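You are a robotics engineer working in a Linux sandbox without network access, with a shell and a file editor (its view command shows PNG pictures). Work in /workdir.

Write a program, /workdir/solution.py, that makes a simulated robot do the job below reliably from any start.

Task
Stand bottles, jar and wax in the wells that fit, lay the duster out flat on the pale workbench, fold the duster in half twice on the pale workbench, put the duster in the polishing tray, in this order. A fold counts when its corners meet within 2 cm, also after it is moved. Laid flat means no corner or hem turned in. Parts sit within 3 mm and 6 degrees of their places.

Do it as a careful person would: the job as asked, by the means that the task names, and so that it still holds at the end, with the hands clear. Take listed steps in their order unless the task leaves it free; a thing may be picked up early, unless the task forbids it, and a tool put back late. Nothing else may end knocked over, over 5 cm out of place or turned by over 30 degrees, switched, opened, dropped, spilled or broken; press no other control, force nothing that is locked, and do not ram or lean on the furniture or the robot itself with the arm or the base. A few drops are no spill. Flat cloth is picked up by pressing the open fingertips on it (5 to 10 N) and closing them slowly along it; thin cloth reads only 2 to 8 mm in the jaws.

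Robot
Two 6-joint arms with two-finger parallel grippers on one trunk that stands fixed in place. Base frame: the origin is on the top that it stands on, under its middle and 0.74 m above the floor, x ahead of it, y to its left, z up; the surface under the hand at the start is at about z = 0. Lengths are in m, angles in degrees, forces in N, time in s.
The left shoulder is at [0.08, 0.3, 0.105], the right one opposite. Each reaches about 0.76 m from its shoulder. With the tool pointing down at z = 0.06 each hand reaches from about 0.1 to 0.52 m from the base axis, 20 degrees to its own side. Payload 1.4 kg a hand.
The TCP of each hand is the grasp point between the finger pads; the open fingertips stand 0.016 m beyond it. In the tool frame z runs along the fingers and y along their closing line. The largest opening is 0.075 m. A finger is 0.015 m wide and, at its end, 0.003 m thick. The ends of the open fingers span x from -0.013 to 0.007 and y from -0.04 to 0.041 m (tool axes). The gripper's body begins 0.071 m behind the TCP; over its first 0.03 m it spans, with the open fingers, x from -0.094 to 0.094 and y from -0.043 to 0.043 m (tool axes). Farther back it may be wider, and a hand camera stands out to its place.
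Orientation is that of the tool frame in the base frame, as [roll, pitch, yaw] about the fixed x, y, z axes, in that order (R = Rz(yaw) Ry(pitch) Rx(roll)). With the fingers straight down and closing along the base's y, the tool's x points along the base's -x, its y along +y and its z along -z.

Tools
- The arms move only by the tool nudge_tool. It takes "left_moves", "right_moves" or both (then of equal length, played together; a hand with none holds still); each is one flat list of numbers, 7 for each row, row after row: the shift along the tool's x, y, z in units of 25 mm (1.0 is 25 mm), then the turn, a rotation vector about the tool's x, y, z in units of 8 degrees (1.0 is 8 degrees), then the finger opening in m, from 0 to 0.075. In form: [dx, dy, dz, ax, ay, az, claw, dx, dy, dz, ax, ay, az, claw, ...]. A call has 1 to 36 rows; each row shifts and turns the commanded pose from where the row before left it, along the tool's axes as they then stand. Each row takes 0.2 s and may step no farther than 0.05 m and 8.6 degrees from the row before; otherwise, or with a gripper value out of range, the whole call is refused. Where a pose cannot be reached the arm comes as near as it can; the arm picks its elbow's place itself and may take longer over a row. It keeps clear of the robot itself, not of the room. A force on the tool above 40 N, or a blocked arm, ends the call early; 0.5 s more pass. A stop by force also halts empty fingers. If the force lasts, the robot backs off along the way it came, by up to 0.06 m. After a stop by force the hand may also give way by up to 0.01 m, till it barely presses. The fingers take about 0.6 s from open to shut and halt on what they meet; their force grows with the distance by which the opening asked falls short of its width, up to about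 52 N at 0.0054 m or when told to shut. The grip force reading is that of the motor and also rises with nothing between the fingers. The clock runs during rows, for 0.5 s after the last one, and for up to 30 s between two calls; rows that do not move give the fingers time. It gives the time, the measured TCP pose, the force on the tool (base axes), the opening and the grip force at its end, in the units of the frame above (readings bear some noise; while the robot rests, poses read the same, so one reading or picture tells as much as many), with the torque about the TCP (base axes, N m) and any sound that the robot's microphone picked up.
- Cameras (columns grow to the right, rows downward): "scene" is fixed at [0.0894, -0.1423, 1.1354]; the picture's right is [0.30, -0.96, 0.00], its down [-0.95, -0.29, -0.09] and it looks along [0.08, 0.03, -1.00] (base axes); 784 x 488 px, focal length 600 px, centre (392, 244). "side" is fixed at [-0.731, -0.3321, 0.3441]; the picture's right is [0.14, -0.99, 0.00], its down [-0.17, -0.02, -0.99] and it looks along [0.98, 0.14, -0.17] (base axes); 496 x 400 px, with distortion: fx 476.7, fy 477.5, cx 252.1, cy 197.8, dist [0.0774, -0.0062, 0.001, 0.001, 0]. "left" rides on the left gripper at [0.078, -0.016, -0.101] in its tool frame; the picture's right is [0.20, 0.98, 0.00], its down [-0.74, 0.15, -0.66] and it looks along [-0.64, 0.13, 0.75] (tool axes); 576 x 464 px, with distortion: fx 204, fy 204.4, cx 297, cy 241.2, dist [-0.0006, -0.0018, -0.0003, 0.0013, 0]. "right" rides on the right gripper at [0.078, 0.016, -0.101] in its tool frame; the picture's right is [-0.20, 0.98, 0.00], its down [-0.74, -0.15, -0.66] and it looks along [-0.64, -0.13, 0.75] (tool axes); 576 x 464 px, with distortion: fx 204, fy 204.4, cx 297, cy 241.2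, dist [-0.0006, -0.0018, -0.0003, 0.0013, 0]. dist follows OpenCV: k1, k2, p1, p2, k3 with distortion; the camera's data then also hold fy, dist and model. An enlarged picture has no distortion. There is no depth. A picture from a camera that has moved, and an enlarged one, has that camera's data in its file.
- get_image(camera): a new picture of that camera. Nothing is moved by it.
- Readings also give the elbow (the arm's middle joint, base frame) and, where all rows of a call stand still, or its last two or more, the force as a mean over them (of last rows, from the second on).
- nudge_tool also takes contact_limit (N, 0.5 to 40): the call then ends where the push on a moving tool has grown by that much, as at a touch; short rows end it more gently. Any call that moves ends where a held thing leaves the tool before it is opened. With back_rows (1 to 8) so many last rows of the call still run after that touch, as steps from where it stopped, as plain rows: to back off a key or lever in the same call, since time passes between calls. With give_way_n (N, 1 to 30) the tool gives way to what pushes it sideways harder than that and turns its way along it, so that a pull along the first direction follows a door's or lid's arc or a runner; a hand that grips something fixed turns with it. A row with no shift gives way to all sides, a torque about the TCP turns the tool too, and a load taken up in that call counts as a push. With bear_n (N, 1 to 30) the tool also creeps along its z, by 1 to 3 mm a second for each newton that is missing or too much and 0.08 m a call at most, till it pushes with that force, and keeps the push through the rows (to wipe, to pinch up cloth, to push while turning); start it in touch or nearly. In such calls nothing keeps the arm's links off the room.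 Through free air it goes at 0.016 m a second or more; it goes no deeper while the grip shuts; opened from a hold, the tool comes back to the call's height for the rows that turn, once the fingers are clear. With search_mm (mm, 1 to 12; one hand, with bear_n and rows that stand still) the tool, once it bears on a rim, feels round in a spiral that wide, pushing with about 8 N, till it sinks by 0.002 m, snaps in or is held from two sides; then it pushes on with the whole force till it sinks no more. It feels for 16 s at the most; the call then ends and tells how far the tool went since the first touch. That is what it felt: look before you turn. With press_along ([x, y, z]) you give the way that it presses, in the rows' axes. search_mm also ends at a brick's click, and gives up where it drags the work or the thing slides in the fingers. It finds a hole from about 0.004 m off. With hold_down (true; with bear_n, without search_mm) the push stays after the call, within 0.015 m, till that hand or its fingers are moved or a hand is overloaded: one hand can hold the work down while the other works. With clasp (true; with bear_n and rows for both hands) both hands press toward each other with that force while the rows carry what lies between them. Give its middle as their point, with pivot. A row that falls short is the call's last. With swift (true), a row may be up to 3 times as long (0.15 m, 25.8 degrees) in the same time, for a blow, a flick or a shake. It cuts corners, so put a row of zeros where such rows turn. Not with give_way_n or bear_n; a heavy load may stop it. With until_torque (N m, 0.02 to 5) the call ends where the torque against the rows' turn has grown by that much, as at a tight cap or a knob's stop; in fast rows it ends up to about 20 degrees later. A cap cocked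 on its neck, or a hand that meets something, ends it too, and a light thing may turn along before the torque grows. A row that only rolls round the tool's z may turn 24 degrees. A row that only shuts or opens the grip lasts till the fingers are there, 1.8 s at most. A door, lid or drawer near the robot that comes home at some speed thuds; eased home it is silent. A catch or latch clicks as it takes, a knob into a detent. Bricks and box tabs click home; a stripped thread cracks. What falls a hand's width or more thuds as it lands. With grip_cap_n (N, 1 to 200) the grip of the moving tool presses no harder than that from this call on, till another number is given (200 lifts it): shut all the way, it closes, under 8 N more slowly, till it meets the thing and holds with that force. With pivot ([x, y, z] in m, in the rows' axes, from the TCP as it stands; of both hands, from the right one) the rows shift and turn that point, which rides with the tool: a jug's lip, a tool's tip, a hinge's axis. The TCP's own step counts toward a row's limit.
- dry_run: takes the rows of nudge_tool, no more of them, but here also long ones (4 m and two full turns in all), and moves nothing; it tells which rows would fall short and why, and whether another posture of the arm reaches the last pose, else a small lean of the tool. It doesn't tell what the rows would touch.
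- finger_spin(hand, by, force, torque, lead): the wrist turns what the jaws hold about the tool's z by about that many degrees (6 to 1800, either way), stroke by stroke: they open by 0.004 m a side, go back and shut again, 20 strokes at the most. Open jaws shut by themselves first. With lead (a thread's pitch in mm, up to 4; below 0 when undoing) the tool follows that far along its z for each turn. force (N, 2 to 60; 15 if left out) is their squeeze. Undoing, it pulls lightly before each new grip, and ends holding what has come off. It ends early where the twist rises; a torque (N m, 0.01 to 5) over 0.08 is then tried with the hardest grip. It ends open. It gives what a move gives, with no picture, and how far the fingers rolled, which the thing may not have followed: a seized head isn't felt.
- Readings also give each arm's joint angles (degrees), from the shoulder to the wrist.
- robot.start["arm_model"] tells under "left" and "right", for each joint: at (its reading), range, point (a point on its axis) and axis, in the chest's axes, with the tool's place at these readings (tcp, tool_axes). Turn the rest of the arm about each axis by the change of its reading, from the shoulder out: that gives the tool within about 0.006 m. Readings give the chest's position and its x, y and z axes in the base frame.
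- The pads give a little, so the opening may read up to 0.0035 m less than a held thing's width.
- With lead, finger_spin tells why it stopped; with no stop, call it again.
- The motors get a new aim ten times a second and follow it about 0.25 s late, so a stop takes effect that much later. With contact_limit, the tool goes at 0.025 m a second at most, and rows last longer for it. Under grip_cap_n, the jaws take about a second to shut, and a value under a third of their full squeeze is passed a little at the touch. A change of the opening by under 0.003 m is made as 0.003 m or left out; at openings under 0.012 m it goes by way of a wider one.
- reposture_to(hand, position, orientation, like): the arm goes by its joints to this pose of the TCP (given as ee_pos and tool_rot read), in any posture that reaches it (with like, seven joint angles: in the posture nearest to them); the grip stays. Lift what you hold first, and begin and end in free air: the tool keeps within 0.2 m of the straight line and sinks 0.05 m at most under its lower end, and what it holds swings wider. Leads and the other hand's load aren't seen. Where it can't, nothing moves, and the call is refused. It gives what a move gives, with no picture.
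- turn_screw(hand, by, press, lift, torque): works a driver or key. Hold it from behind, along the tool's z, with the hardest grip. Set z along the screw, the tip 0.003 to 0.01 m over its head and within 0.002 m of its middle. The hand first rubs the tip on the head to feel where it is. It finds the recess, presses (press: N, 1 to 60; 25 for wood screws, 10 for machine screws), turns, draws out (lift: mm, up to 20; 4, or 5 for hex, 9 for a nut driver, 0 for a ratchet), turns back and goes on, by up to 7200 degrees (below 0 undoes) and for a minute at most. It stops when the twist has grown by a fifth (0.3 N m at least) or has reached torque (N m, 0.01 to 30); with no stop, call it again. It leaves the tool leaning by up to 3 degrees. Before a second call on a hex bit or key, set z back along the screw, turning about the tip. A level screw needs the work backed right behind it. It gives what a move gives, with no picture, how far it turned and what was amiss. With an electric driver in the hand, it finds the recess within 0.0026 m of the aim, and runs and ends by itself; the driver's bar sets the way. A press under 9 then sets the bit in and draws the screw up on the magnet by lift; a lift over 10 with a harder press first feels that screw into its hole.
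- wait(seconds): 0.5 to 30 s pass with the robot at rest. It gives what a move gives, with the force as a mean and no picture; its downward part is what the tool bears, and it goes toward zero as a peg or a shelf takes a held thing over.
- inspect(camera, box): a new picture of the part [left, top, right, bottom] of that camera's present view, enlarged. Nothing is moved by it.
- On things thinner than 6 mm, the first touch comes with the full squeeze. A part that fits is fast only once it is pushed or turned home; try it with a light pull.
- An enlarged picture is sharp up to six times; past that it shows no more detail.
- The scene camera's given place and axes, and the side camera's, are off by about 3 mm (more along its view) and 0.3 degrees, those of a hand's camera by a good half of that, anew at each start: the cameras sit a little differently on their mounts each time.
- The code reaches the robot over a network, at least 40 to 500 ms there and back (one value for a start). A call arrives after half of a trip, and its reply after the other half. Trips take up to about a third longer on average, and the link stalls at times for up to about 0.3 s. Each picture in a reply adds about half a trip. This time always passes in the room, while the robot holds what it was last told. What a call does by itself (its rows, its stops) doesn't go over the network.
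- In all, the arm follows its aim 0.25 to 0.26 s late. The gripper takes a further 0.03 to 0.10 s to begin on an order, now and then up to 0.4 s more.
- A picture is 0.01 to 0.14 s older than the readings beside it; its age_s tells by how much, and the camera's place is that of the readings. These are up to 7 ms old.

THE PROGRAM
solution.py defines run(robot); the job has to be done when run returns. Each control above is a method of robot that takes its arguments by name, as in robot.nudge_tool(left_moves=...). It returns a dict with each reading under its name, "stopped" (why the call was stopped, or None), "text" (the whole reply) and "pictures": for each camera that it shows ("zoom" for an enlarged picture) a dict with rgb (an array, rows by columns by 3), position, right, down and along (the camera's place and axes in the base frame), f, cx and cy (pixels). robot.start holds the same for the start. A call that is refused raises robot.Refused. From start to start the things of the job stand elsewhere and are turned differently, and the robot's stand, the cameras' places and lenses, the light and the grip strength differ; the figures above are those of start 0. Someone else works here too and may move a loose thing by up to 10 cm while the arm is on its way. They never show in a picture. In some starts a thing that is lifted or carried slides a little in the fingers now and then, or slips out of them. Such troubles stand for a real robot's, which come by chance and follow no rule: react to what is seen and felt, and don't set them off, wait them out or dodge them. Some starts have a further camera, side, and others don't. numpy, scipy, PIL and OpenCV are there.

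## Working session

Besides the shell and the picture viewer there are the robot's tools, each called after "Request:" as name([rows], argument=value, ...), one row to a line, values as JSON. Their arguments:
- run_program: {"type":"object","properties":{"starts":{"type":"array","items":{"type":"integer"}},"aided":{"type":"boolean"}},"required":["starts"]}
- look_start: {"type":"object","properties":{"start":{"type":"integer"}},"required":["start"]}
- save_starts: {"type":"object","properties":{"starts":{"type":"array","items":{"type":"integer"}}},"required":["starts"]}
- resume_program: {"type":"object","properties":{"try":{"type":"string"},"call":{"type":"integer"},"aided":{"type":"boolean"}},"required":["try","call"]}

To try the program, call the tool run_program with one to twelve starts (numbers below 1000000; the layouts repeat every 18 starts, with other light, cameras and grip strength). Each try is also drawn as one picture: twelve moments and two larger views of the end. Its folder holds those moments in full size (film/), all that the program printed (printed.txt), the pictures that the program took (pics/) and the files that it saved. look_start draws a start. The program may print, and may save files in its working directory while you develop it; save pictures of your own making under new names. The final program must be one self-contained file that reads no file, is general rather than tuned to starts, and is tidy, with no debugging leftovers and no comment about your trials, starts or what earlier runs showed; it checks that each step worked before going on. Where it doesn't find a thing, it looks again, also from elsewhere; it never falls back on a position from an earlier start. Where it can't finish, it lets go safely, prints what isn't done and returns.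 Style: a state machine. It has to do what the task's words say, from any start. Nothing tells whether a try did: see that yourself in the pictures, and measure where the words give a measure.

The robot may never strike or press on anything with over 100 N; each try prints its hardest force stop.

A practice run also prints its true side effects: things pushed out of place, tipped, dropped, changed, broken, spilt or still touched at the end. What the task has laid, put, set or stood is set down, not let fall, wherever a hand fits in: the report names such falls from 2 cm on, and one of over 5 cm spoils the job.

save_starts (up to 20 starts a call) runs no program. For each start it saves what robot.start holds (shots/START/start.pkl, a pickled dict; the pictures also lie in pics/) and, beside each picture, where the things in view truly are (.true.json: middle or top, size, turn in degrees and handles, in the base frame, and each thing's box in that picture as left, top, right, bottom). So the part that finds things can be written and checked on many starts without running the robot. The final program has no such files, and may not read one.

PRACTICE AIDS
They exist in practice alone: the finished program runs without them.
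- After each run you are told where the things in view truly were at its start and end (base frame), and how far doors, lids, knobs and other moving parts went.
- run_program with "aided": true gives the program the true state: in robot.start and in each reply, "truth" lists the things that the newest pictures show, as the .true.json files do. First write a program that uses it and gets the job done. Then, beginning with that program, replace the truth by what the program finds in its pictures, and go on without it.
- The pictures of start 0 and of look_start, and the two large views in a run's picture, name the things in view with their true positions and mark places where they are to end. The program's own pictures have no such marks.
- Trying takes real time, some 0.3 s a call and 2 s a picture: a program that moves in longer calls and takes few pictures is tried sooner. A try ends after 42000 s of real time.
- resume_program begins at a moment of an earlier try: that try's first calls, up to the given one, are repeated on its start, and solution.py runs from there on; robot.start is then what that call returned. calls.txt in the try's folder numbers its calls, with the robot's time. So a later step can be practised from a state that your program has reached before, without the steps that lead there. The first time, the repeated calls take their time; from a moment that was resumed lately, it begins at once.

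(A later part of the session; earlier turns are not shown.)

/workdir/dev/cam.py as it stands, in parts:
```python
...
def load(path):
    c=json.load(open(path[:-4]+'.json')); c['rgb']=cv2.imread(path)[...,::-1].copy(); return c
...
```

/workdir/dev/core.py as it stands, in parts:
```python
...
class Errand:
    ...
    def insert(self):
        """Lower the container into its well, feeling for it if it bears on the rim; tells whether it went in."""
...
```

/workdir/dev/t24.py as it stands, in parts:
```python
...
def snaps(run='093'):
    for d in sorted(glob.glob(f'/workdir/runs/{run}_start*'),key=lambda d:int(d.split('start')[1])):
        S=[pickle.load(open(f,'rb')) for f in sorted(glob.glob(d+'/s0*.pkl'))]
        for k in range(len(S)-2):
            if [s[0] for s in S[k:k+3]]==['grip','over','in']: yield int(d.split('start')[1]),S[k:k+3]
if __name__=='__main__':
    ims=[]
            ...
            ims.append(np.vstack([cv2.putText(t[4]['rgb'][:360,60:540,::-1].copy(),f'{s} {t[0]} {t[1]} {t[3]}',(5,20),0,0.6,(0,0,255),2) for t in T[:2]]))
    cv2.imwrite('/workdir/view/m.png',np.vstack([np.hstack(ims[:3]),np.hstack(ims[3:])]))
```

```bash
cd /workdir; cat parts/60_cloth.py parts/70_hands.py
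```

```text
# ------------------------------------------------------------ seeing the duster

SIDE = 0.356


class Tip:
    """A pointed place of the duster's outline, with the directions of its two flanks."""

    def __init__(self, index, place, rays):
        self.index, self.place, self.rays = index, place, rays
        self.inward = heading(rays[0] + rays[1])
        self.angle = abs(wrap(heading(rays[0]) - heading(rays[1])))


class Stretch:
    """A fairly straight part of the outline between two tips, and how well it lies along the weave."""

    def __init__(self, ends, outward, bulge, along_weave):
        self.ends, self.outward, self.bulge, self.along_weave = ends, outward, bulge, along_weave
        self.length = dist(ends[0].place, ends[1].place)
        self.middle = (ends[0].place + ends[1].place) / 2
        self.merit = (min(self.length, 0.34) / 0.1 + 2 * along_weave - bulge / 0.02
                      - sum(abs(tip.angle - 90) for tip in ends) / 60 - max(self.length - 0.37, 0) / 0.03)


class Outline:
    """The duster as one picture shows it, laid out on the bench."""

    def __init__(self, cam, grid, searched, blocked, level=0.003):
        self.grid, places = grid, grid.places()
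        self.rgb, seen = grid.picture(cam, level)
        self.seen = seen & (sample(blocked, project(cam, np.dstack([places, 0 * seen]))) == 0)
        cloth = (yellower_than_wood(self.rgb, self.seen) > 0.23) & seen & searched
        labels, _ = ndimage.label(ndimage.binary_opening(cloth, iterations=2))
        self.mask = ndimage.binary_fill_holes(labels == 1 + np.argmax(np.bincount(labels.ravel(), minlength=2)[1:]))
        self.share = self.mask.sum() * grid.cell ** 2 / SIDE ** 2
        if self.share < 0.015:
            raise Setback("the duster is not to be seen")
        contour = max(cv2.findContours(self.mask.astype(np.uint8), cv2.RETR_EXTERNAL, cv2.CHAIN_APPROX_NONE)[0], key=len)
        self.rim = grid.place(contour[:, 0, ::-1])
        self.cells = places[self.mask]
        self.middle = self.cells.mean(0)
        self.depth = ndimage.distance_transform_edt(self.mask) * grid.cell
        self.in_view = grid.read(ndimage.binary_erosion(self.seen, iterations=int(0.008 / grid.cell)), self.rim)

    def tips(self):
        """The outline's pointed places that lie in plain view."""
        disc = np.hypot(*(np.indices((41, 41)) - 20)) * self.grid.cell < 0.025
        angles = 360 * self.grid.read(cv2.filter2D(self.mask.astype(np.float32), -1, disc / disc.sum()), self.rim) - 8
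        tips = []
        for k in np.flatnonzero((angles == ndimage.minimum_filter1d(angles, 31, mode="wrap")) & (angles < 145) & self.in_view):
            flanks = [self.rim[(k + way * np.arange(5, 28)) % len(self.rim)] for way in (1, -1)]
            middles = [flank.mean(0) for flank in flanks]
            rays = [np.linalg.svd(flank - middle)[2][0] for flank, middle in zip(flanks, middles)]
            rays = [ray * np.sign(ray @ (middle - self.rim[k])) for ray, middle in zip(rays, middles)]
            apex = middles[0] + rays[0] * np.linalg.lstsq(np.transpose(rays), middles[1] - middles[0], rcond=None)[0][0]
            if all(dist(self.rim[k], tip.place) > 0.015 for tip in tips):
                tips.append(Tip(k, apex if dist(apex, self.rim[k]) < 0.007 else self.rim[k], rays))
        return tips

    def weave(self):
        """For each cell, the strength of the red check line through it times e to the 4i(its heading)."""
        red = tints(self.rgb, 1.2)[1]
        xx, xy, yy = (cv2.Sobel(red, cv2.CV_32F, 2 - k, k, ksize=5) for k in (2, 1, 0))
        bend = (xx - yy + 2j * xy)[self.mask]
        strength = np.minimum(abs(bend), np.maximum(-(xx + yy)[self.mask], 0)) * (self.depth[self.mask] > 0.006)
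        return np.maximum(strength - 2 * np.median(abs(bend)), 0) * np.exp(2j * np.angle(bend))

    def stretches(self):
        weave, found = self.weave(), []
        for a, b in itertools.permutations(self.tips(), 2):
            along, length = unit(b.place - a.place), dist(a.place, b.place)
            across = np.array([-along[1], along[0]])
            bulge = abs((np.roll(self.rim, -a.index, 0)[:(b.index - a.index) % len(self.rim) + 1] - a.place) @ across).max()
            if length > 0.11 and bulge < 0.06:
                run, depth = ((self.cells - a.place) @ np.column_stack([along, across])).T
                lines = weave[(run > 0) & (run < length) & (abs(depth) < 0.06)]
                match = (lines.sum() * np.exp(-4j * np.radians(heading(along)))).real / (abs(lines).sum() + 1e-9)
                found.append(Stretch((a, b), across * np.sign((a.place - self.middle) @ across), bulge, match))
        return found

    def on_check_line(self, place, along):
        """The place moved sideways onto the red line that runs near it for some way along a direction."""
        offsets, across = np.arange(-0.014, 0.0141, 0.0005), toward(heading(along) + 90)
        places = place + offsets[:, None, None] * across + np.linspace(-0.005, 0.025, 15)[:, None] * along
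        redness = sample(tints(self.rgb, 0.8)[1], self.grid.index(places)[..., ::-1] + 0.5).mean(1)
        return place + offsets[redness.argmax()] * across

    def edge_from(self, place, inward):
        """Where the cloth begins on a line through a place near its edge."""
        line = place + np.arange(-0.02, 0.03, 0.001)[:, None] * inward
        return line[self.grid.read(self.mask, line).argmax()]

    def spot(self, tip, yaw, width):
        """The place nearest to a tip where both open fingers come down on cloth, or None."""
        near = self.cells[np.linalg.norm(self.cells - tip.place, axis=1) < 0.06]
        soles = np.array([side * width / 2 * toward(yaw + 90) + end * 0.005 * toward(yaw) for side in (-1, 1) for end in (-1, 1)])
        near = near[self.grid.read(self.depth, near[:, None] + soles).min(1) > 0.008]
        return near[np.linalg.norm(near - tip.place, axis=1).argmin()] if len(near) else None


class Sheet:
    """The four-sided figure that fits an outline best, and how far the outline strays from it."""

    def __init__(self, outline):
        rim = outline.rim
        centre, self.size, turn = cv2.minAreaRect(rim.astype(np.float32))
        corners = cv2.boxPoints((centre, self.size, turn)).astype(float)
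        for _ in range(2):
            sides = []
            for a, b in zip(corners, np.roll(corners, -1, 0)):
                run, off = (rim - a) @ unit(b - a) / dist(a, b), (rim - a) @ toward(heading(b - a) + 90)
                near = rim[(run > 0.08) & (run < 0.92) & (abs(off) < 0.04)]
                line = cv2.fitLine((1000 * (near if len(near) > 10 else np.array([a, b]))).astype(np.float32), cv2.DIST_L1, 0, 0.01, 0.01)
                dx, dy, x, y = line.ravel()
                sides.append(vec(-dy, dx, (dy * x - dx * y) / 1000))
            crossings = np.cross(np.roll(sides, 1, 0), sides)
            corners = crossings[:, :2] / crossings[:, 2:]
        self.corners, following = corners, np.roll(corners, -1, 0)
        self.lengths = np.linalg.norm(following - corners, axis=1)
        self.midpoints = (corners + following) / 2
        border = np.vstack([corners + (following - corners) * t for t in np.linspace(0, 1, 100)])
        gaps = np.linalg.norm(border[:, None] - rim, axis=2)
        self.stray = max(gaps.min(0).max(), gaps.min(1).max())
        self.whole, self.middle = outline.in_view.all(), corners.mean(0)

    def ends(self, way):
        """The midpoints of the two opposite sides that lie hindmost and foremost in a direction."""
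        k = np.argmin(self.midpoints @ way)
        return self.midpoints[k], self.midpoints[k - 2]

    def fits(self, long, short, under, over, stray):
        """Whether it is a rectangle of these sides, within so much under and over, and the outline keeps to it."""
        excess = np.sort(self.lengths) - [short, short, long, long]
        return bool(self.whole and excess.min() > -under and excess.max() < over and self.stray < stray)


def outline_in(room, cam, low, high, cell=0.0015, level=0.003):
    """The outline of the duster within a rectangle of the bench, or None."""
    grid = Grid(low, high, cell)
    cells = np.dstack([grid.places(), np.full(grid.shape, level)]).reshape(-1, 3)
    behind = [hidden_by(cells, cam["position"], t.foot, t.radius + 0.007, t.height + 0.004) for t in room.tray.containers]
    searched = ((cells[:, 0] < room.front + 0.04) & ~np.any(behind, 0)).reshape(grid.shape)
    blocked = room.arm_mask(cam) if cam["position"][2] > OVERHEAD else finger_mask(cam["rgb"])
    try:
        return Outline(cam, grid, searched, blocked, level)
    except Setback:
        return None


def search_duster(room):
    """The duster's rough outline, sought over all the bench: from above, past the arms, then with the hand cameras."""
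    rig, bench = room.rig, ((-0.1, -0.9), (0.75, 0.9), 0.004, 0.015)

    def views():
        yield rig.picture("scene")
        room.clear_view(np.vstack([patch((0.1, y - 0.15), (0.45, y + 0.15)) for y in (-0.55, 0.55)]))
        yield rig.picture("scene")
        for y, arm in itertools.product((0.55, 0.1), rig.arms):
            yield look_at(room, arm, patch((0.1, arm.side * y - 0.15), (0.45, arm.side * y + 0.15)))

    for cam in views():
        outline = outline_in(room, cam, *bench)
        if outline:
            return outline
    raise Setback("the duster is not to be seen")


def see_duster(room, low, high, level=0.003):
    """The duster's outline, from an enlarged picture of where it should lie, or else of where it is found."""
    rig, low, high = room.rig, vec(low), vec(high)
    for _ in range(3):
        room.clear_view(patch(low, high))
        cam = rig.close_up("scene", rig.scene, patch(low - 0.03, high + 0.03))
        room.survey(cam)
        outline = outline_in(room, cam, low - 0.03, high + 0.03, level=level)
        rim = (outline or search_duster(room)).rim
        if outline and outline.in_view.all():
            return outline
        covered = outline and (rim.min(0) > low).all() and (rim.max(0) < high).all()
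        low, high = rim.min(0) - 0.04, rim.max(0) + 0.04
        if covered:
            break
    arm = rig.arms[0 if rim[:, 1].mean() > 0 else 1]
    other = outline_in(room, look_at(room, arm, patch(low, high)), low - 0.03, high + 0.03, level=level)
    if other and (other.in_view.all() or not outline):
        return other
    if not outline:
        raise Setback("the duster is not to be seen")
    return outline

# ---------------------------------------------------------- handling the duster

HOVER, ELBOW_EASY = 0.05, 38


class Pinch:
    """A way to pinch cloth: where the open fingertips come down, and the hand's drift in closing.

    With a step, the finger toward which the hand drifts stands that much higher than the other.
    """

    def __init__(self, arm, spot, yaw, lean, width, drift=(0, 0), step=0.0):
        self.arm, self.spot, self.yaw, self.lean, self.width, self.step = arm, spot, yaw, lean, width, step
        self.R, self.drift = attitude(yaw, lean), vec(drift, 0)
        self.end = spot + self.drift[:2]

    def pose(self, height=0.0, closed=0.0):
        """The tool's pose with the fingertips at a height and closed by a share of the way."""
        R = rot(np.cross(unit(self.drift), UP) * np.degrees(self.step / max(self.width * (1 - closed), 0.02))) @ self.R
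        return vec(self.spot, height) + closed * self.drift - R @ FINGERTIP, R

    def postures(self):
        """Joint angles and openings: hovering, set down, and shut."""
        return [(self.arm.joints_for(*self.pose(z, closed)), self.width * (1 - closed)) for z, closed in ((HOVER, 0), (0, 0), (0, 1))]

    def balls(self):
        return [self.arm.spheres(q, width) for q, width in self.postures]


def closing(width, end=0.0, pace=0.004):
    """Openings, row by row, for pressing, then closing slowly; the last bit is one step, as the gripper needs."""
    return [width] * 10 + list(np.arange(width, max(end, 0.013) - 0.0005, -pace)) + [end] * (1 if end else 4)


def downward(pinches):
    """The way down in the axes of the hands that make these pinches."""
    return unit(sum(pinch.R.T @ -UP for pinch in pinches)).tolist()


class Hands:
    """Pinching, carrying and laying cloth with one arm or both."""

    def __init__(self, room):
        self.room, self.rig = room, room.rig

    def holders(self):
        return [arm for arm in self.rig.arms if arm.holding]

    def pinches(self, arm, spot, yaw, width, drift=(0, 0)):
        """The pinches on a spot that an arm can make, by their lean about the closing line, upright first."""
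        for lean in sorted(range(-45, 46, 5), key=abs):
            pinch = Pinch(arm, spot, yaw, lean, width, drift)
            if all(slack(q) > 3 for q, _ in pinch.postures) and all(
                    self.room.clearance(arm, q, w, touching=True, others=False) > 0.004 for q, w in pinch.postures):
                yield pinch

    @staticmethod
    def apart(both):
        return all(ball_gap(a, b) > 0.028 for a, b in itertools.product(*(pinch.balls for pinch in both)))

    def together(self, left, right):
        """Of the pinches open to the two hands, the most upright two that keep the arms apart, or None."""
        return next(filter(self.apart, sorted(itertools.product(left, right), key=lambda both: sum(p.lean ** 2 for p in both))), None)

    def come_down(self, pinches):
        """Bring the open fingertips to just above the cloth."""
        rig, arms = self.rig, [pinch.arm for pinch in pinches]
        for pinch in pinches:
            self.room.make_way(pinch.arm, [q for q, _ in pinch.postures])
        for pinch in pinches:
            self.room.travel(pinch.arm, pinch.postures[0][0], pinch.width)
        rig.settle(arms, [pinch.pose(HOVER) for pinch in pinches], 0.004)
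        if rig.follow(arms, [[pinch.pose(0.025) for pinch in pinches]], step=0.015):
            raise Setback("the fingers met something on their way down")
        rig.settle(arms, [pinch.pose(0.025) for pinch in pinches])
        rig.follow(arms, [[pinch.pose(0.007) for pinch in pinches]], step=0.008)

    def take(self, pinches):
        """Press the open fingertips on the cloth and close them slowly."""
        self.come_down(pinches)
        self.stroke(pinches, closing(pinches[0].width), 7)
        self.clamp(pinches, 0.008)

    def clamp(self, pinches, lift):
        """Squeeze with the full force, lift a little, and check that there is cloth between the fingers."""
        rig, arms = self.rig, [pinch.arm for pinch in pinches]
        rig.hold(arms, rows=2, grip_cap_n=40)
        rig.rise(arms, lift, grip_cap_n=200)
        for arm, pinch in zip(arms, pinches):
            arm.attitude, arm.holding = (pinch.yaw, pinch.lean), arm.reading("width") > 0.001
        if not all(arm.holding for arm in arms):
            self.undo(pinches)
            rig.rise(arms, 0.04)
            raise Setback("a pinch took no cloth")

    def press(self, pinches, shares, widths, force):
        """Bear on the bench while the hands go through shares of their drift, with these openings."""
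        arms = [pinch.arm for pinch in pinches]
        heights = [(p + R @ FINGERTIP)[2] for p, R in (arm.aimed() for arm in arms)]
        paths = [[pinch.arm.joints_for(*pinch.pose(z, share)) for share in shares] for pinch, z in zip(pinches, heights)]
        return self.rig.play(arms, paths, widths, bear_n=force, press_along=downward(pinches))

    def stroke(self, pinches, widths, force):
        """Bear on the bench while the opening runs through the widths and the hands drift along."""
        widths = np.array(widths)
        for _ in range(4):
            if not self.press(pinches, 1 - widths / pinches[0].width, widths, force):
                break
            widths = widths[abs(widths - np.mean([pinch.arm.reading("width") for pinch in pinches])).argmin():]

    def undo(self, pinches):
        """Undo pinches on the bench: the opening fingers spread the gathered cloth again."""
        width = pinches[0].width
        self.rig.follow([pinch.arm for pinch in pinches], [[pinch.pose(0.006, 1) for pinch in pinches]], step=0.008)
        self.stroke(pinches, [0.0] * 8 + list(np.arange(0.013, width, 0.004)) + [width] * 2, 5)
        for pinch in pinches:
            pinch.arm.holding = False

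    def push(self, pinches):
        """Slide lying cloth under the open fingertips, as far as the pinches drift."""
        self.come_down(pinches)
        steps = np.linspace(0, 1, 3 + int(np.linalg.norm(pinches[0].drift) / 0.008))
        self.press(pinches, vec([0] * 9, steps, 1, 1), None, 5)
        self.rig.rise([pinch.arm for pinch in pinches], 0.04)

    def let_go(self, arms, width=0.03):
        self.rig.hold(arms, width, 2)
        for arm in arms:
            arm.holding = False
        self.rig.rise(arms, 0.04)

    def pose(self, arm, tip, roll, lean, liked=0):
        """The pose with the fingertips at a place whose outward pitch is nearest to the liked one."""
        for pitch in sorted(range(-30, 100, 2), key=lambda pitch: abs(pitch - liked)):
            R = rot_z(arm.bearing(tip)) @ rot_y(-pitch) @ attitude(roll, lean)
            q = arm.joints_for(tip - R @ FINGERTIP, R)
            if slack(q) > 4 and q[2] > ELBOW_EASY and self.room.clearance(arm, q, 0.0, touching=True, others=False) > 0.004:
                return tip - R @ FINGERTIP, R
        raise Setback(f"the {arm.name} hand cannot get to {np.round(tip, 2)}")

    def course(self, arms, stations):
        """The arms' poses, a short way apart, through stations that give (x, y, z, yaw, lean) for each fingertip."""
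        stops = np.array([[vec(at[:3], wrap(at[3] - arm.bearing(at)), at[4]) for arm, at in zip(arms, station)]
                          for station in stations])
        poses = []
        for last, move in zip(stops, np.diff(stops, axis=0)):
            count = int(1 + max(np.linalg.norm(move[:, :3], axis=1).max() / 0.05, abs(move[:, 3]).max() / 15))
            for k in range(1, count + 1):
                poses.append(self.poses(arms, last + move * k / count))
        return poses

    def poses(self, arms, stop):
        """Poses for (x, y, z, roll, lean) of each hand; two hands pitch as far as it takes to keep them apart."""
        for pitch in range(0, 61, 6):
            poses = [self.pose(arm, at[:3], np.clip(at[3], -105, 105), at[4], pitch) for arm, at in zip(arms, stop)]
            if len(arms) == 1 or self.gap([arm.joints_for(*pose) for arm, pose in zip(arms, poses)]) > 0.025:
                return poses
        raise Setback("the arms would meet")

    def gap(self, joints, width=0.0):
        return ball_gap(*(arm.spheres(q, width) for arm, q in zip(self.rig.arms, joints)))

    def carry(self, arms, stations, step=0.03):
        paths = lines(arms, self.course(arms, [[vec(arm.tip(), arm.attitude) for arm in arms], *stations]), step, 6)
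        if len(arms) == 1:
            self.room.make_way(arms[0], paths[0][::3])
        self.run(arms, paths)
        for arm, at in zip(arms, stations[-1]):
            arm.attitude = at[3:]

    def run(self, arms, paths, **options):
        stopped = self.rig.play(arms, paths, **options)
        for arm in arms:
            arm.holding = arm.holding and arm.reading("width") > 0.001
        if stopped or not all(arm.holding for arm in arms):
            raise Setback(stopped or "the duster slipped out of the fingers")

    def shake(self, arms, times):
        """Jerk the hanging cloth up and down so that its tangles drop out."""
        poses = [arm.aimed() for arm in arms]
        drops = (0.06, 0.0) * times + (0.0,) * 4
        self.run(arms, [[arm.joints_for(p - drop * UP, R) for drop in drops] for arm, (p, R) in zip(arms, poses)], swift=True)
```

```bash
cd /workdir; cat parts/80_spread.py parts/85_fold.py; cat dev/w.py; cat solution.py; cat dev/build.py
```

```text
# --------------------------------------------------------- spreading the duster

PINCH, TAUT, NEAR_HEM = 0.05, 0.37, 0.145


def bar(middle, z, span, yaws, turn=0.0, leans=(0, 0)):
    """A station for both hands, a span apart on a line that is turned from the y axis."""
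    return [vec(middle + side * span / 2 * toward(90 + turn), z, yaw + turn, lean)
            for side, yaw, lean in zip((1, -1), yaws, leans)]


class Pair:
    """Two pinches and the way on which they lift the cloth until it hangs across the robot's front."""

    def __init__(self, pinches, turn, centre_y):
        self.pinches, self.turn, self.centre_y = pinches, turn, centre_y
        self.yaws = [pinch.yaw - turn for pinch in pinches]
        line = pinches[0].end - pinches[1].end
        self.span = np.linalg.norm(line) - 0.004
        middle, goal, slant = pinches[1].end + line / 2, vec(0.37, centre_y), wrap(heading(line) - 90)
        self.lift = [bar(middle + (goal - middle) * t, 0.06 + 0.2 * t, self.span, [y + (turn - slant) * (1 - t) for y in self.yaws],
                         slant * (1 - t), [pinch.lean * (1 - t) for pinch in pinches]) for t in np.linspace(0, 1, 5)]

    def at(self, x, z):
        return bar(vec(x, self.centre_y), z, self.span, self.yaws)


class Spreader:
    """Gets the duster flat by lifting it again and again by two tips of its outline and laying it out."""

    def __init__(self, hands):
        self.hands, self.room, self.rig = hands, hands.room, hands.rig
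        self.random = np.random.default_rng(0)
        self.centre_y = 0.03 * self.room.open_side
        self.laid_outward = False

    def tip_pinches(self, arm, outline, tip, turn):
        """The pinches that an arm can make at a tip, each with its cost."""
        options = []
        for yaw, cost in ((-90, 0), (-45, 0.5), (0, 0.7), (45, 1.2)):
            yaw = turn + arm.side * yaw
            spot, closing = outline.spot(tip, yaw, PINCH), toward(yaw + 90)
            if spot is not None:
                drift = PINCH / 2 * np.clip(2 * closing @ toward(tip.inward), -1, 1) * closing
                options += [(cost + abs(pinch.lean) / 30 + dist(spot, tip.place) / 0.02, pinch)
                            for pinch in self.hands.pinches(arm, spot, yaw, PINCH, drift)]
        return options

    def plan_pair(self, outline, stretch):
        """The best way for the two hands to take a stretch by its ends, or None."""
        hands, options = self.hands, []
        for tips in (stretch.ends, stretch.ends[::-1]):
            turn = wrap(heading(tips[0].place - tips[1].place) - 90)
            if abs(turn) < 110:
                choices = [self.tip_pinches(arm, outline, tip, turn) for arm, tip in zip(self.rig.arms, tips)]
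                cost = abs(turn) / 45 + 2 * (outline.share > 0.8) * (stretch.outward @ toward(turn) > 0)
                options += [(a + b + cost, turn, left, right) for (a, left), (b, right) in itertools.product(*choices)]
        options = (option for option in sorted(options, key=lambda option: option[0]) if hands.apart(option[2:]))
        for _, turn, *pinches in itertools.islice(options, 4):
            pair = Pair(pinches, turn, self.centre_y)
            try:
                hands.course(self.rig.arms, [[vec(p.end, 0.01, p.yaw, p.lean) for p in pinches], *pair.lift, pair.at(0.24, 0.03)])
                return pair
            except Setback:
                continue
        return None

    def step(self, outline):
        """Lift and lay the duster once, in the way that promises most."""
        def merit(stretch):
            return stretch.merit - 2 * self.laid_outward * stretch.outward[0] + self.random.normal(0, 0.2)

        for stretch in sorted(outline.stretches(), key=merit, reverse=True)[:10]:
            pair = self.plan_pair(outline, stretch)
            if pair:
                self.laid_outward = False
                flipped = stretch.outward @ toward(pair.turn) > 0
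                self.hands.take(pair.pinches)
                self.hang(pair)
                if flipped and outline.share > 0.7 and pair.span > 0.28:
                    return self.lay_outward(pair)
                return self.lay_inward(pair, not flipped and pair.span > 0.26)
        self.laid_outward = False
        return self.toss(outline)

    def hang(self, pair):
        """Lift the cloth, draw it taut between the hands, and shake it out."""
        hands, arms = self.hands, self.rig.arms
        hands.carry(arms, [*pair.lift, pair.at(0.43, 0.42)])
        reached = pair.span
        while reached > pair.span - 0.015 and pair.span < TAUT:
            pair.span += 0.025
            hands.carry(arms, [pair.at(0.43, 0.42)])
            reached = dist(arms[0].tip(), arms[1].tip())
        pair.span = reached + 0.004
        hands.carry(arms, [pair.at(0.43, 0.42)])
        hands.shake(arms, 3)

    def lay_outward(self, pair):
        """Lay the cloth away from the robot, which leaves its free hem flat and near."""
        end = min(self.room.front - 0.04, 0.56)
        stations = (0.29, 0.36), (0.28, 0.325), (0.42, 0.25), (end, 0.1), (end, 0.02)
        self.hands.carry(self.rig.arms, [pair.at(*station) for station in stations])
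        self.hands.let_go(self.rig.arms)
        self.laid_outward = True

    def lay_inward(self, pair, gently):
        """Draw the cloth toward the robot, over the bench's edge if there is one, which opens what is folded under."""
        hands, arms, front = self.hands, self.rig.arms, self.room.front
        end = NEAR_HEM + PINCH + 0.008
        stations = [(front + 0.06, 0.35), (front + 0.07, 0.2), (front - 0.05, 0.1), (front - 0.15, 0.06)]
        if front > 0.64:
            stations = [(0.63, 0.36), (0.63, 0.325), (0.42, 0.21)]
        hands.carry(arms, [pair.at(*station) for station in (*stations, (end + 0.07, 0.045))])
        landing = gently and hands.together(*(
            hands.pinches(arm, at[:2] - drift, at[3], PINCH, drift) for arm, at, pinch in zip(arms, pair.at(end, 0), pair.pinches)
            for drift in [(rot_z(-pair.turn) @ pinch.drift)[:2]]))
        if landing:
            self.land(landing)
        else:
            hands.carry(arms, [pair.at(end, 0.015)])
            hands.let_go(arms)

    def land(self, pinches):
        """Set held corners down so that they point the right way, unroll them, and draw the hem straight."""
        rig, arms = self.rig, self.rig.arms

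        def pose(pinch, back, z, tilt):
            poses = ((vec(pinch.end + [back, 0], z) - R @ FINGERTIP, R) for R in (rot_y(t) @ pinch.R for t in range(tilt, -1, -4)))
            return next((pose for pose in poses if slack(pinch.arm.joints_for(*pose)) > 2), pinch.pose(z, 1))

        stations = (0.022, 0.035, 28), (0.012, 0.01, 28), (0, 0.007, 0)
        self.hands.run(arms, lines(arms, [[pose(pinch, *station) for pinch in pinches] for station in stations], 0.01, 5))
        self.hands.undo(pinches)
        rig.follow(arms, [[(p + [-0.015, arm.side * 0.008, 0], R) for arm in arms for p, R in [arm.aimed()]]], step=0.005,
                   bear_n=5, press_along=downward(pinches))
        rig.rise(arms, 0.04)
        overhang = NEAR_HEM + SIDE + 0.008 - self.room.front
        if overhang > 0.004:
            self.draw_in(vec(-overhang, -0.4 * overhang * self.room.open_side))

    def draw_in(self, way):
        """Slide the flat cloth toward the robot, where the bench is too short for it."""
        both = self.hands.together(*(
            [pinch for yaw in (0, -45, -90) for pinch in self.hands.pinches(
                arm, vec(NEAR_HEM + 0.05, self.centre_y + arm.side * 0.12), arm.side * yaw, 0.04, way)] for arm in self.rig.arms))
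        if both:
            self.hands.push(both)

    def toss(self, outline):
        """Lift the duster with one hand, shake it out, and lay it down between the arms."""
        hands, side = self.hands, 1 if outline.middle[1] > -0.1 * self.room.open_side else -1
        arm = self.rig.arms[side < 0]
        room_for_fingers = np.minimum(outline.depth[outline.mask], 0.03) + np.minimum(self.room.grid.read(self.room.clutter_gap, outline.cells), 0.1) / 3
        merits = room_for_fingers + self.random.uniform(0, 0.006, len(outline.cells))
        pinches = (pinch for spot in outline.cells[np.argsort(-merits)[:4000:40]] for turn in (0, 45, -45, 90, -90)
                   for pinch in hands.pinches(arm, spot, arm.bearing(spot) + turn, 0.06))
        pinch = next(pinches, None)
        if pinch is None:
            raise Setback("no place on the duster is within reach")
        hands.take([pinch])
        roll, start = pinch.yaw - arm.bearing(pinch.spot), pinch.spot
        raised = arm.axis[:2] + max(arm.radius(start), 0.3) * toward(arm.bearing(start))

        def station(place, z):
            return [vec(place, z, arm.bearing(place) + roll, 0)]

        swing = [arm.axis[:2] + 0.42 * toward(angle) for angle in np.linspace(arm.bearing(start), -50 * side, 5)]
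        hands.carry([arm], [[vec(start, 0.12, pinch.yaw, pinch.lean)], station(raised, 0.33), *(station(place, 0.55) for place in swing)])
        hands.shake([arm], 3)
        hands.carry([arm], [station(vec(0.33, self.centre_y + y * side), z) for y, z in ((-0.12, 0.5), (-0.11, 0.3), (0.14, 0.03))])
        hands.let_go([arm])


# ------------------------------------------- folding the duster and putting it away

HALF, HEM_DEPTH, PACKET = SIDE / 2, 0.03, 0.002
STRIP_X, FOLD_EDGE_Y = 0.215, 0.01
ROLLING, STEADY, FREE, FIXED = (3, 4, 14), (3, 8, 4), (10, 10, 10), (0.01, 0.01, 0.01)


def is_flat(outline):
    return outline.share > 0.92 and Sheet(outline).fits(SIDE, SIDE, 0.017, 0.02, 0.011)


def is_strip(outline):
    return Sheet(outline).fits(SIDE, HALF, 0.02, 0.012, 0.014)


def is_packet(outline):
    return Sheet(outline).fits(HALF, HALF, 0.022, 0.015, 0.016)


class Wish:
    """Where a hand's fingertips are to be, and the tool axes liked there.

    Give tells how readily the hand turns away from these: about the vertical, the closing line and the tool's x.
    """

    def __init__(self, arm, place, R, width=0.0, give=ROLLING):
        self.arm, self.place, self.R, self.width, self.give = arm, place, R, width, np.array(give, float)

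    def pitched(self, angle):
        """The turns that swing the fingertips outward by about that angle."""
        turn = self.R.T @ vec(toward(self.arm.bearing(self.place) - 90), 0) * angle
        return vec(0, turn[1], turn[0]) / self.give * (self.give > 1)

    def pose(self, turns):
        a, b, c = turns * self.give
        R = rot_z(a) @ self.R @ rot_y(b) @ rot_x(c)
        return self.place - R @ FINGERTIP, R


def grant(room, stations):
    """For each station's wishes, the nearest poses that the arms can take side by side."""
    def lacks(wishes, turns):
        parts, balls = [], []
        for wish, own in zip(wishes, turns.reshape(-1, 3)):
            q = wish.arm.joints_for(*wish.pose(own))
            gap = room.clearance(wish.arm, q, wish.width, touching=True, others=False)
            parts += [6 - np.minimum(q - JOINT_LOW, JOINT_HIGH - q), 7 - 1000 * gap]
            balls.append(wish.arm.spheres(q, wish.width))
        return np.maximum(vec(*parts, 32 - 1000 * ball_gap(*balls) if len(balls) == 2 else 0), 0)

    def best(wishes, firsts):
        fits = [least_squares(lambda x: vec(x - 5, 3 * lacks(wishes, x - 5)), first + 5, max_nfev=60, xtol=1e-4, ftol=1e-3)
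                for first in firsts]
        return min(fits, key=lambda fit: fit.cost).x - 5

    course, turns, random = [], None, np.random.default_rng(0)
    for wishes in stations:
        if turns is not None:
            turns = best(wishes, [turns])
        if turns is None or lacks(wishes, turns).max() > 1:
            turns = best(wishes, [vec(*(wish.pitched(angle) for wish in wishes)) + random.normal(0, 1, 3 * len(wishes))
                                  for angle in range(0, 56, 5)])
        if lacks(wishes, turns).max() > 3:
            raise Setback(f"the hands cannot get to {np.round(wishes[0].place, 2)}")
        course.append([wish.pose(own) for wish, own in zip(wishes, turns.reshape(-1, 3))])
    return course


class Folder:
    """Folds the duster by lifting it along the line of the fold and laying it down, and draws it into the tray."""

    def __init__(self, hands):
        self.hands, self.room, self.rig = hands, hands.room, hands.rig
        self.side = self.room.open_side
        self.near, self.far = self.rig.arms[::self.side]

    def fold_sheet(self, outline):
        """The first fold: it leaves a strip that lies across the robot's front with its open edge away."""
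        hands, arms = self.hands, self.rig.arms
        right, left = Sheet(outline).ends(vec(0, 1))
        along = unit(left - right)
        spots = outline.on_check_line(left - 0.015 * along, -along), outline.on_check_line(right + 0.015 * along, along)
        turn, span = heading(spots[0] - spots[1]) - 90, dist(*spots) + 0.004
        pinches = hands.together(*(hands.pinches(arm, spot, turn - 90 * arm.side, PINCH) for arm, spot in zip(arms, spots)))
        if pinches is None:
            raise Setback("the middles of the duster's sides are out of reach")
        hands.take(pinches)
        hands.carry(arms, [bar(np.mean(spots, 0), 0.19, span, (-90, 90), turn)], 0.02)
        stations = (0.29, 0.19), (0.3, 0.16), (0.12, 0.07), (0.05, 0.025), (0, 0.008)
        hands.carry(arms, [bar(vec(STRIP_X + x, 0.025 * self.side), z, span, (-90, 90)) for x, z in stations])
        hands.let_go(arms, 0.02)

    def come_over(self, pinch, height):
        """Bring a hand over its spot, from the side if the other already holds the cloth and has to tilt away."""
        arm, other = pinch.arm, self.rig.other(pinch.arm)
        approach, neighbour = [(0, 0.065)], []
        if other.holding:
            place = vec(other.tip()[:2], 0.025)
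            aside = grant(self.room, [[Wish(other, place, upright(other.attitude[0])),
                                       Wish(arm, vec(pinch.spot, 0.012), pinch.R, pinch.width, FIXED)]])[0][0]
            other.follow([aside], step=0.015)
            other.settle(*aside)
            approach, neighbour = [(0, 0.05), (0.03, 0.07), (0.08, 0.09)], [Wish(other, place, aside[1], give=FIXED)]
        wishes = [Wish(arm, vec(pinch.spot + [0, arm.side * y], z), pinch.R, pinch.width, FREE) for y, z in approach]
        first, *rest = [poses[0] for poses in grant(self.room, [[wish, *neighbour] for wish in wishes])[::-1]]
        self.room.travel(arm, arm.joints_for(*first), pinch.width)
        if arm.follow([*rest, pinch.pose(height)], step=0.015):
            raise Setback("the fingers met something on their way down")
        arm.settle(*pinch.pose(height))

    def upright_pinch(self, arm, spot, yaw, width, **options):
        for lean in sorted(range(-12, 13, 3), key=abs):
            pinch = Pinch(arm, spot, yaw, lean, width, **options)
            if slack(arm.joints_for(*pinch.pose(0.022))) > 3:
                return pinch
        raise Setback(f"the {arm.name} hand cannot stand upright on the duster")

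    def ruck(self, pinch, strokes):
        """Take both layers: strokes make them stand up between the fingers, which then close clear of the bench."""
        hands, arm = self.hands, pinch.arm
        self.come_over(pinch, 0.017)
        for end in strokes:
            arm.hold(OPEN, 3)
            arm.follow([pinch.pose(0.0065)], step=0.008)
            hands.stroke([pinch], closing(OPEN, end, 0.005), 8)
            arm.follow([pinch.pose(0.023)] * 2, step=0.008)
        for aside in (0.005, -0.01, 0.005, 0):
            widths = vec(np.arange(arm.width - 0.004, 0.0125, -0.004), 0, 0, 0)
            arm.hold(widths, len(widths))
            hands.clamp([pinch], 0.0)
            if arm.reading("width") < 0.005 or not aside:
                break
            arm.hold(0.025, 2)
            arm.shift(vec(0, aside, 0))

    def grip_hem(self, pinch):
        """Take an edge of the packet, one finger on the bench and one on the cloth."""
        self.come_over(pinch, 0.022)
        pinch.arm.follow([pinch.pose(0.011)], step=0.008)
        self.hands.stroke([pinch], closing(pinch.width), 6)
        self.hands.clamp([pinch], 0.012)

    def abreast(self, x, span, stations, near_give=ROLLING):
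        """The poses of both hands, one behind the other along x, for stations (y, z, opening)."""
        hands = [(arm, x + span / 2, near_give) if arm is self.near else (arm, x - span / 2, ROLLING) for arm in self.rig.arms]
        return grant(self.room, [[Wish(arm, vec(own_x, self.side * y, z), upright(0), width, give) for arm, own_x, give in hands]
                                 for y, z, width in stations])

    def release(self, course, width):
        """Open the fingers while moving on, so that the held edge drops ahead."""
        arms = self.rig.arms
        paths = lines(arms, course, 0.006, 7.5)
        self.rig.play(arms, paths, np.minimum(0.013 + 0.01 * np.arange(len(paths[0])), width))
        for arm in arms:
            arm.holding = False

    def fold_strip(self, outline):
        """The second fold: it leaves a packet with the new fold toward the tray."""
        arms = self.rig.arms
        closed, loose = Sheet(outline).ends(vec(1, 0))
        across = unit(loose - closed)
        outer = self.upright_pinch(self.near, loose - 0.018 * across, heading(across), OPEN)
        inner = self.upright_pinch(self.far, closed + 0.022 * across, heading(across), OPEN)
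        (x, y), span = (outer.spot + inner.spot) / 2 * [1, self.side], dist(outer.spot, inner.spot) + 0.003
        lift = [(y, z, 0) for z in (0.04, 0.08, 0.13, 0.175)]
        out = [(0.1, 0.175, 0), (0.18, 0.172, 0), (0.265, 0.168, 0)]
        lay = [(0.26, 0.153, 0), (0.17, 0.128, 0), (0.11, 0.09, 0), (0.06, 0.045, 0), (0.025, 0.015, 0)]
        leave = [(0.01, 0.02, 0.03), (-0.02, 0.022, 0.03), (-0.045, 0.028, 0.03), (-0.05, 0.07, 0.03)]
        course = self.abreast(x, span, lift + out + lay + leave, STEADY)
        self.ruck(inner, (0.045, 0.022))
        self.ruck(outer, (0.022,))
        for poses, step in ((course[:4] + course[3:4] * 3, 0.02), (course[4:7] + course[6:7] * 3, 0.025), (course[7:-4], 0.017)):
            self.hands.run(arms, lines(arms, poses, step, 7.5))
        self.release(course[-4:], 0.03)

    def loading_place(self, sheet):
        """Where the tray stands to take the packet, and the x of the middle of its free floor there."""
        yaw = self.room.tray.yaw + wrap(90 - self.room.tray.yaw, 180)
        offset = (rot_z(yaw)[:2, :2] @ FREE_FLOOR)[0]
        return vec(0.3 - 0.6 * offset, sheet.ends(vec(0, self.side))[0][1] - 0.155 * self.side, yaw), 0.3 + 0.4 * offset

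    def misplacement(self, sheet):
        """The way from where the packet lies to where both hands best reach its fold and the tray can come alongside."""
        return vec(self.loading_place(sheet)[1] - sheet.middle[0], self.side * FOLD_EDGE_Y - sheet.ends(vec(0, self.side))[0][1])

    def push_packet(self, sheet):
        pinch = next(self.hands.pinches(self.near, sheet.middle, 0, OPEN, self.misplacement(sheet)), None)
        if pinch is None:
            raise Setback("the folded duster is out of reach")
        self.hands.push([pinch])

    def draw_into_tray(self, outline):
        """Take the packet by its fold, draw it over the rim, and lay it on the tray's floor."""
        corners = Sheet(outline).corners
        inner, outer = sorted(corners[np.argsort(self.side * corners[:, 1])[:2]], key=lambda corner: corner[0])
        along, width = unit(outer - inner), HEM_DEPTH + 0.007
        inward = self.side * toward(heading(along) + 90)
        pinches = [self.upright_pinch(arm, outline.edge_from(place, inward) + (HEM_DEPTH - width / 2) * inward, heading(along),
                                      width, drift=inward * width / 2, step=PACKET)
                   for arm, place in ((self.near, outer - 0.021 * along), (self.far, inner + 0.021 * along))]
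        (x, y), span = (pinches[0].end + pinches[1].end) / 2 * [1, self.side], dist(pinches[0].end, pinches[1].end) + 0.002
        goal_x, end = self.room.tray.to_base(vec(FREE_FLOOR, 0))[:2] * [1, self.side] - [0, 0.068]
        lift = self.abreast(x, span, [(y + 0.003, 0.03, 0), (y + 0.01, 0.06, 0)])
        draw = [(stop, 0.065, 0) for stop in np.linspace(y - 0.03, end + 0.03, 5)] + [(end + 0.008, 0.04, 0), (end, 0.024, 0)]
        course = self.abreast(goal_x, span, draw + [(end - 0.01, 0.034, 0.026), (end - 0.02, 0.05, 0.026), (end - 0.02, 0.09, 0.026)])
        for pinch in pinches:
            self.grip_hem(pinch)
        self.hands.run(self.rig.arms, lines(self.rig.arms, lift + course[:-3], 0.015, 7.5))
        self.release(course[-3:], 0.026)

"""dev wrapper round the real program: logs, overlays, checkpoints"""
from h import *
import core
from core import *
import traceback
class G: rec=None; job=None; t0=time.time(); stop=None
def log(*a):
    with open('log.txt','a') as f: print(G.rec.n if G.rec else '',*a,file=f)
def mm(a): return str(np.rint(1000*np.asarray(a,float)).astype(int).tolist()).replace(' ','')
def corners():
    d=G.rec.truth.get('duster',{}); return np.array(d.get('own_corners',np.zeros((4,3))))
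def gaps():
    C=corners(); return [int(1000*dist(C[i],C[j])) for i,j in itertools.combinations(range(4),2)]
class QuietRec(Rec):
    def __getattr__(s,name):
        if name.startswith('__'): raise AttributeError(name)
        def call(**k):
            rep=getattr(s.r,name)(**k); s.n+=1; s.note(rep); s.last=rep
            if s.save and name in('get_image','inspect'):
                c=list(rep['pictures'].values())[0]; f=f"v{s.n:04d}_{k['camera']}{'z' if name=='inspect' else ''}"
                cv2.imwrite(f+'.png',c['rgb'][...,::-1])
                json.dump({**{a:(b.tolist() if hasattr(b,'tolist') else b) for a,b in c.items() if a!='rgb'},'truth':rep.get('truth'),'r':s.readings},open(f+'.json','w'))
            if name in('nudge_tool','wait'):
                odd=[l for l in rep['text'].split('\n') if l.strip() and not l.startswith(('clock','left_','right_','chest','left joints','right joints','stops so far'))]
                if odd: log('   !',' | '.join(odd)[:260])
                s.readings={a:b for a,b in rep.items() if a.startswith(('left','right'))}
            return rep
        return call
def wrap_fn(owner,name,after=None,before=None):
    f=getattr(owner,name)
    def g(*a,**k):
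        if before: before(*a,**k)
        r=f(*a,**k)
        if after: after(r,*a,**k)
        return r
    g.__name__=name; setattr(owner,name,g)
def overlay(o,*a,**k):
    d=G.rec.truth.get('duster',{}); g=o.grid; im=o.rgb[::-1,::-1,::-1].copy()
    def uv(q): i=g.index(q); return (int(g.shape[1]-1-i[1]),int(g.shape[0]-1-i[0]))
    for k,q in enumerate(d.get('own_corners',[])): cv2.circle(im,uv(q),3,(255,0,0),1); cv2.putText(im,str(k),uv(q),0,0.5,(255,0,0),1)
    for t in o.tips(): cv2.line(im,uv(t.place),uv(t.place+0.02*toward(t.inward)),(0,0,255),1)
    try: s=Sheet(o); fit=f'{mm(s.lengths)} stray {1000*s.stray:.0f} whole {int(s.whole)}'
    except Exception as e: fit=repr(e)
    G.last=(f'o{G.rec.n:04d}.png',im,uv); cv2.imwrite(G.last[0],im)
    log('see',mm(corners()),d.get('lies_open'),'top',d.get('top_z'),'share %.2f'%o.share,fit,gaps())
def note_take(H,P,*a,**k):
    C=corners(); log('take',[(p.arm.name[0],mm(p.spot),int(p.yaw),p.lean,'c%d:%d'%(np.linalg.norm(C[:,:2]-p.spot,axis=1).argmin(),1000*np.linalg.norm(C[:,:2]-p.spot,axis=1).min())) for p in P])
    if hasattr(G,'last'):
        f,im,uv=G.last
        for p in P:
            a,b=(uv(p.spot+k*p.width/2*toward(p.yaw+90)) for k in(1,-1)); cv2.line(im,a,b,(0,150,0) if p.arm.side>0 else (150,0,150),2)
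        cv2.imwrite(f,im)
def install():
    wrap_fn(core,'see_duster',overlay)
    wrap_fn(Hands,'take',lambda r,H,P,*a,**k:log('  widths',[p.arm.reading('width') for p in P]),note_take)
    wrap_fn(Spreader,'lay_outward',before=lambda s,p:log('  outward span %.3f turn %d'%(p.span,p.turn)))
    wrap_fn(Spreader,'lay_inward',before=lambda s,p,*g:log('  inward',*g,'span %.3f turn %d'%(p.span,p.turn)))
    wrap_fn(Errand,'run',before=lambda e:log('errand',e.thing.name,e.arm.name,e.lean,np.round(e.yaws),len(e.stops)))
    wrap_fn(Errand,'insert',lambda r,e:log('  insert',r,mm(e.arm.pose()[0]-e.pose(e.room.tray.well(e.thing),0)[0]),e.arm.reading('width')))
    wrap_fn(Container,'fit_top',lambda r,t,cam,l,top:log('  top',mm(r[0]-top[:2]),'%.2f'%r[1]) if cam['position'][2]<0.5 else 0)
    wrap_fn(core,'find_containers',lambda r,room:log('wells',[mm((t.foot-room.tray.well(t))[:2]) for t in room.tray.containers],mm(room.tray.middle),'%.0f'%room.tray.yaw))
    wrap_fn(core,'slide_tray',lambda r,room,g,*a:log('slid',mm(room.tray.middle),'%.0f'%room.tray.yaw,'front %.3f'%room.front))
    def peek(tag):
        def f(r,F,*a,**k):
            rig=F.rig; at=np.mean([a.tip() for a in rig.arms if a.tip()[2]<0.25],0)
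            pts=np.array([vec(at[:2]+[a*.13,b*.13],z) for a in(-1,1) for b in(-1,1) for z in(0,at[2]+0.03)])
            if 'side' in G.rec.start['pictures']: rig.close_up('side',G.rec.start['pictures']['side'],pts)
            else: rig.close_up('scene',rig.scene,pts)
            log(' ',tag,[a.reading('width') for a in rig.arms],[mm(a.tip()) for a in rig.arms],mm(corners()),gaps())
        return f
    for n in('ruck','grip_hem'): wrap_fn(Folder,n,peek(n))
    wrap_fn(Folder,'release',peek('released'),lambda F,*a:peek('laid')(0,F))
    wrap_fn(Hands,'push',before=lambda H,P:log('push',[(mm(p.spot),mm(p.drift[:2]),p.yaw,p.lean) for p in P]))
    wrap_fn(Spreader,'toss',before=lambda *a:log('toss'))
    for name in STATES:
        def make(name,f=getattr(Job,name)):
            def g(job):
                G.job=job; rec=job.rig.robot; job.rig.robot=None
                pickle.dump((job,name,rec.n,rec.truth),open(f'ck{rec.n:04d}.pkl','wb')); job.rig.robot=rec
                log('==',name,'t=%.0f wall %.0f cpu %.0f'%(rec.clock,time.time()-G.t0,time.process_time()))
                if name==G.stop: return 'done'
                try: return f(job)
                except Exception as e:
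                    log('  XX',repr(e),'<',' < '.join(fr.name for fr in traceback.extract_tb(e.__traceback__)[::-1] if fr.name!='g')); raise
            g.__name__=name; return g
        setattr(Job,name,make(name))
def fresh(robot,stop=None,**limits):
    for k,v in limits.items(): STATES[k]=(v,STATES[k][1])
    G.rec=QuietRec(robot); G.stop=stop; install(); core.run(G.rec); log('end')
def load_job(robot,run,n):
    job,name,n,tr=pickle.load(open(f'/workdir/runs/{run}/ck{n:04d}.pkl','rb')); G.rec=job.rig.robot=QuietRec(robot,n); G.rec.truth=tr; G.job=job
    return job,name
def go(job,state,stop=None,**limits):
    """the program's own loop from a state on"""
    G.stop=stop; entered=dict.fromkeys(STATES,0)
    while state!='done':
        entered[state]+=1
        if entered[state]>limits.get(state,STATES[state][0]): log('limit',state); break
        try: state=getattr(job,state)()
        except (Setback,G.rec.r.Refused) as t: job.let_go()
    log('end')
import sys; sys.path.insert(0,'/workdir/dev')
import w; from w import *
def snap(e,tag):
    cam=hand_picture(e.room.rig,e.arm); t=[v for k,v in G.rec.truth.items() if k==e.thing.name]
    pickle.dump((tag,e.thing.name,e.arm.name,e.lean,cam,e.arm.pose(),e.arm.motor_joints(),G.rec.truth,e.room.tray,e.arm.errors),open(f's{G.rec.n:04d}.pkl','wb'))
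    log('  snap',tag,mm(e.arm.pose()[0]),t and mm(t[0].get('middle',t[0].get('centre',[0]))))
def run(robot):
    core.GRIP_FORCE=45
    wrap_fn(Errand,'take',lambda r,e:snap(e,'grip'))
    def pre(e):
        p,R=e.pose(e.room.tray.well(e.thing),e.yaws[1]); e.arm.settle(p+0.021*UP,R); snap(e,'over')
    wrap_fn(Errand,'insert',lambda r,e:snap(e,'in'),pre)
    w.fresh(robot,stop='park_tray',stand_containers=8)
import glob,sys
src=''.join(open(f).read() for f in sorted(glob.glob('/workdir/parts/*.py')))
open('/workdir/dev/core.py','w').write(src)
if len(sys.argv)>1: open('/workdir/solution.py','w').write(src)
```

```bash
cd /workdir; cat dev/t24.py; cat dev/ed.py; cat > dev/t27.py <<'E'
import sys; sys.path.insert(0,'/workdir/dev')
from w import *
import glob,re
def snaps(run):
    for d in sorted(glob.glob(f'/workdir/runs/{run}_start*'),key=lambda d:int(d.split('start')[1])):
        S=[pickle.load(open(f,'rb')) for f in sorted(glob.glob(d+'/s0*.pkl'))]
        for k in range(len(S)-1):
            if S[k][0]=='grip' and S[k+1][0]=='over': yield int(d.split('start')[1]),S[k],S[k+1]
if __name__=='__main__':
    tiles=[]
    for st,a,b in snaps('093'):
        if st in(1,7,12):
            ims=[]
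            for s in(a,b):
                im=s[4]['rgb'][20:330,170:430,::-1].copy(); ims.append(im)
            im=np.hstack(ims); cv2.putText(im,f'{st} {a[1]} {a[2]} {a[3]}',(3,14),0,0.5,(0,0,255),1); tiles.append(im)
    while len(tiles)%3: tiles.append(0*tiles[0])
    cv2.imwrite('/workdir/view/m.png',np.vstack([np.hstack(tiles[i:i+3]) for i in range(0,len(tiles),3)]))
E
dev/py dev/t27.py
```

```text
from w import *
def snaps(run='093'):
    for d in sorted(glob.glob(f'/workdir/runs/{run}_start*'),key=lambda d:int(d.split('start')[1])):
        S=[pickle.load(open(f,'rb')) for f in sorted(glob.glob(d+'/s0*.pkl'))]
        for k in range(len(S)-2):
            if [s[0] for s in S[k:k+3]]==['grip','over','in']: yield int(d.split('start')[1]),S[k:k+3]
if __name__=='__main__':
    ims=[]
    for n,(s,T) in enumerate(snaps()):
        if n in(2,8,11,13,16,22):
            ims.append(np.vstack([cv2.putText(t[4]['rgb'][:360,60:540,::-1].copy(),f'{s} {t[0]} {t[1]} {t[3]}',(5,20),0,0.6,(0,0,255),2) for t in T[:2]]))
    cv2.imwrite('/workdir/view/m.png',np.vstack([np.hstack(ims[:3]),np.hstack(ims[3:])]))
import re
def sub(f,a,b,n=1):
    p='/workdir/parts/'+f; t=open(p).read(); assert t.count(a)>=1,(f,a); assert n==0 or t.count(a)==n,(f,a,t.count(a)); open(p,'w').write(t.replace(a,b))
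def between(f,a,b,new):
    p='/workdir/parts/'+f; t=open(p).read(); i=t.index(a); j=t.index(b,i+1) if b else len(t); open(p,'w').write(t[:i]+new+t[j:])
```

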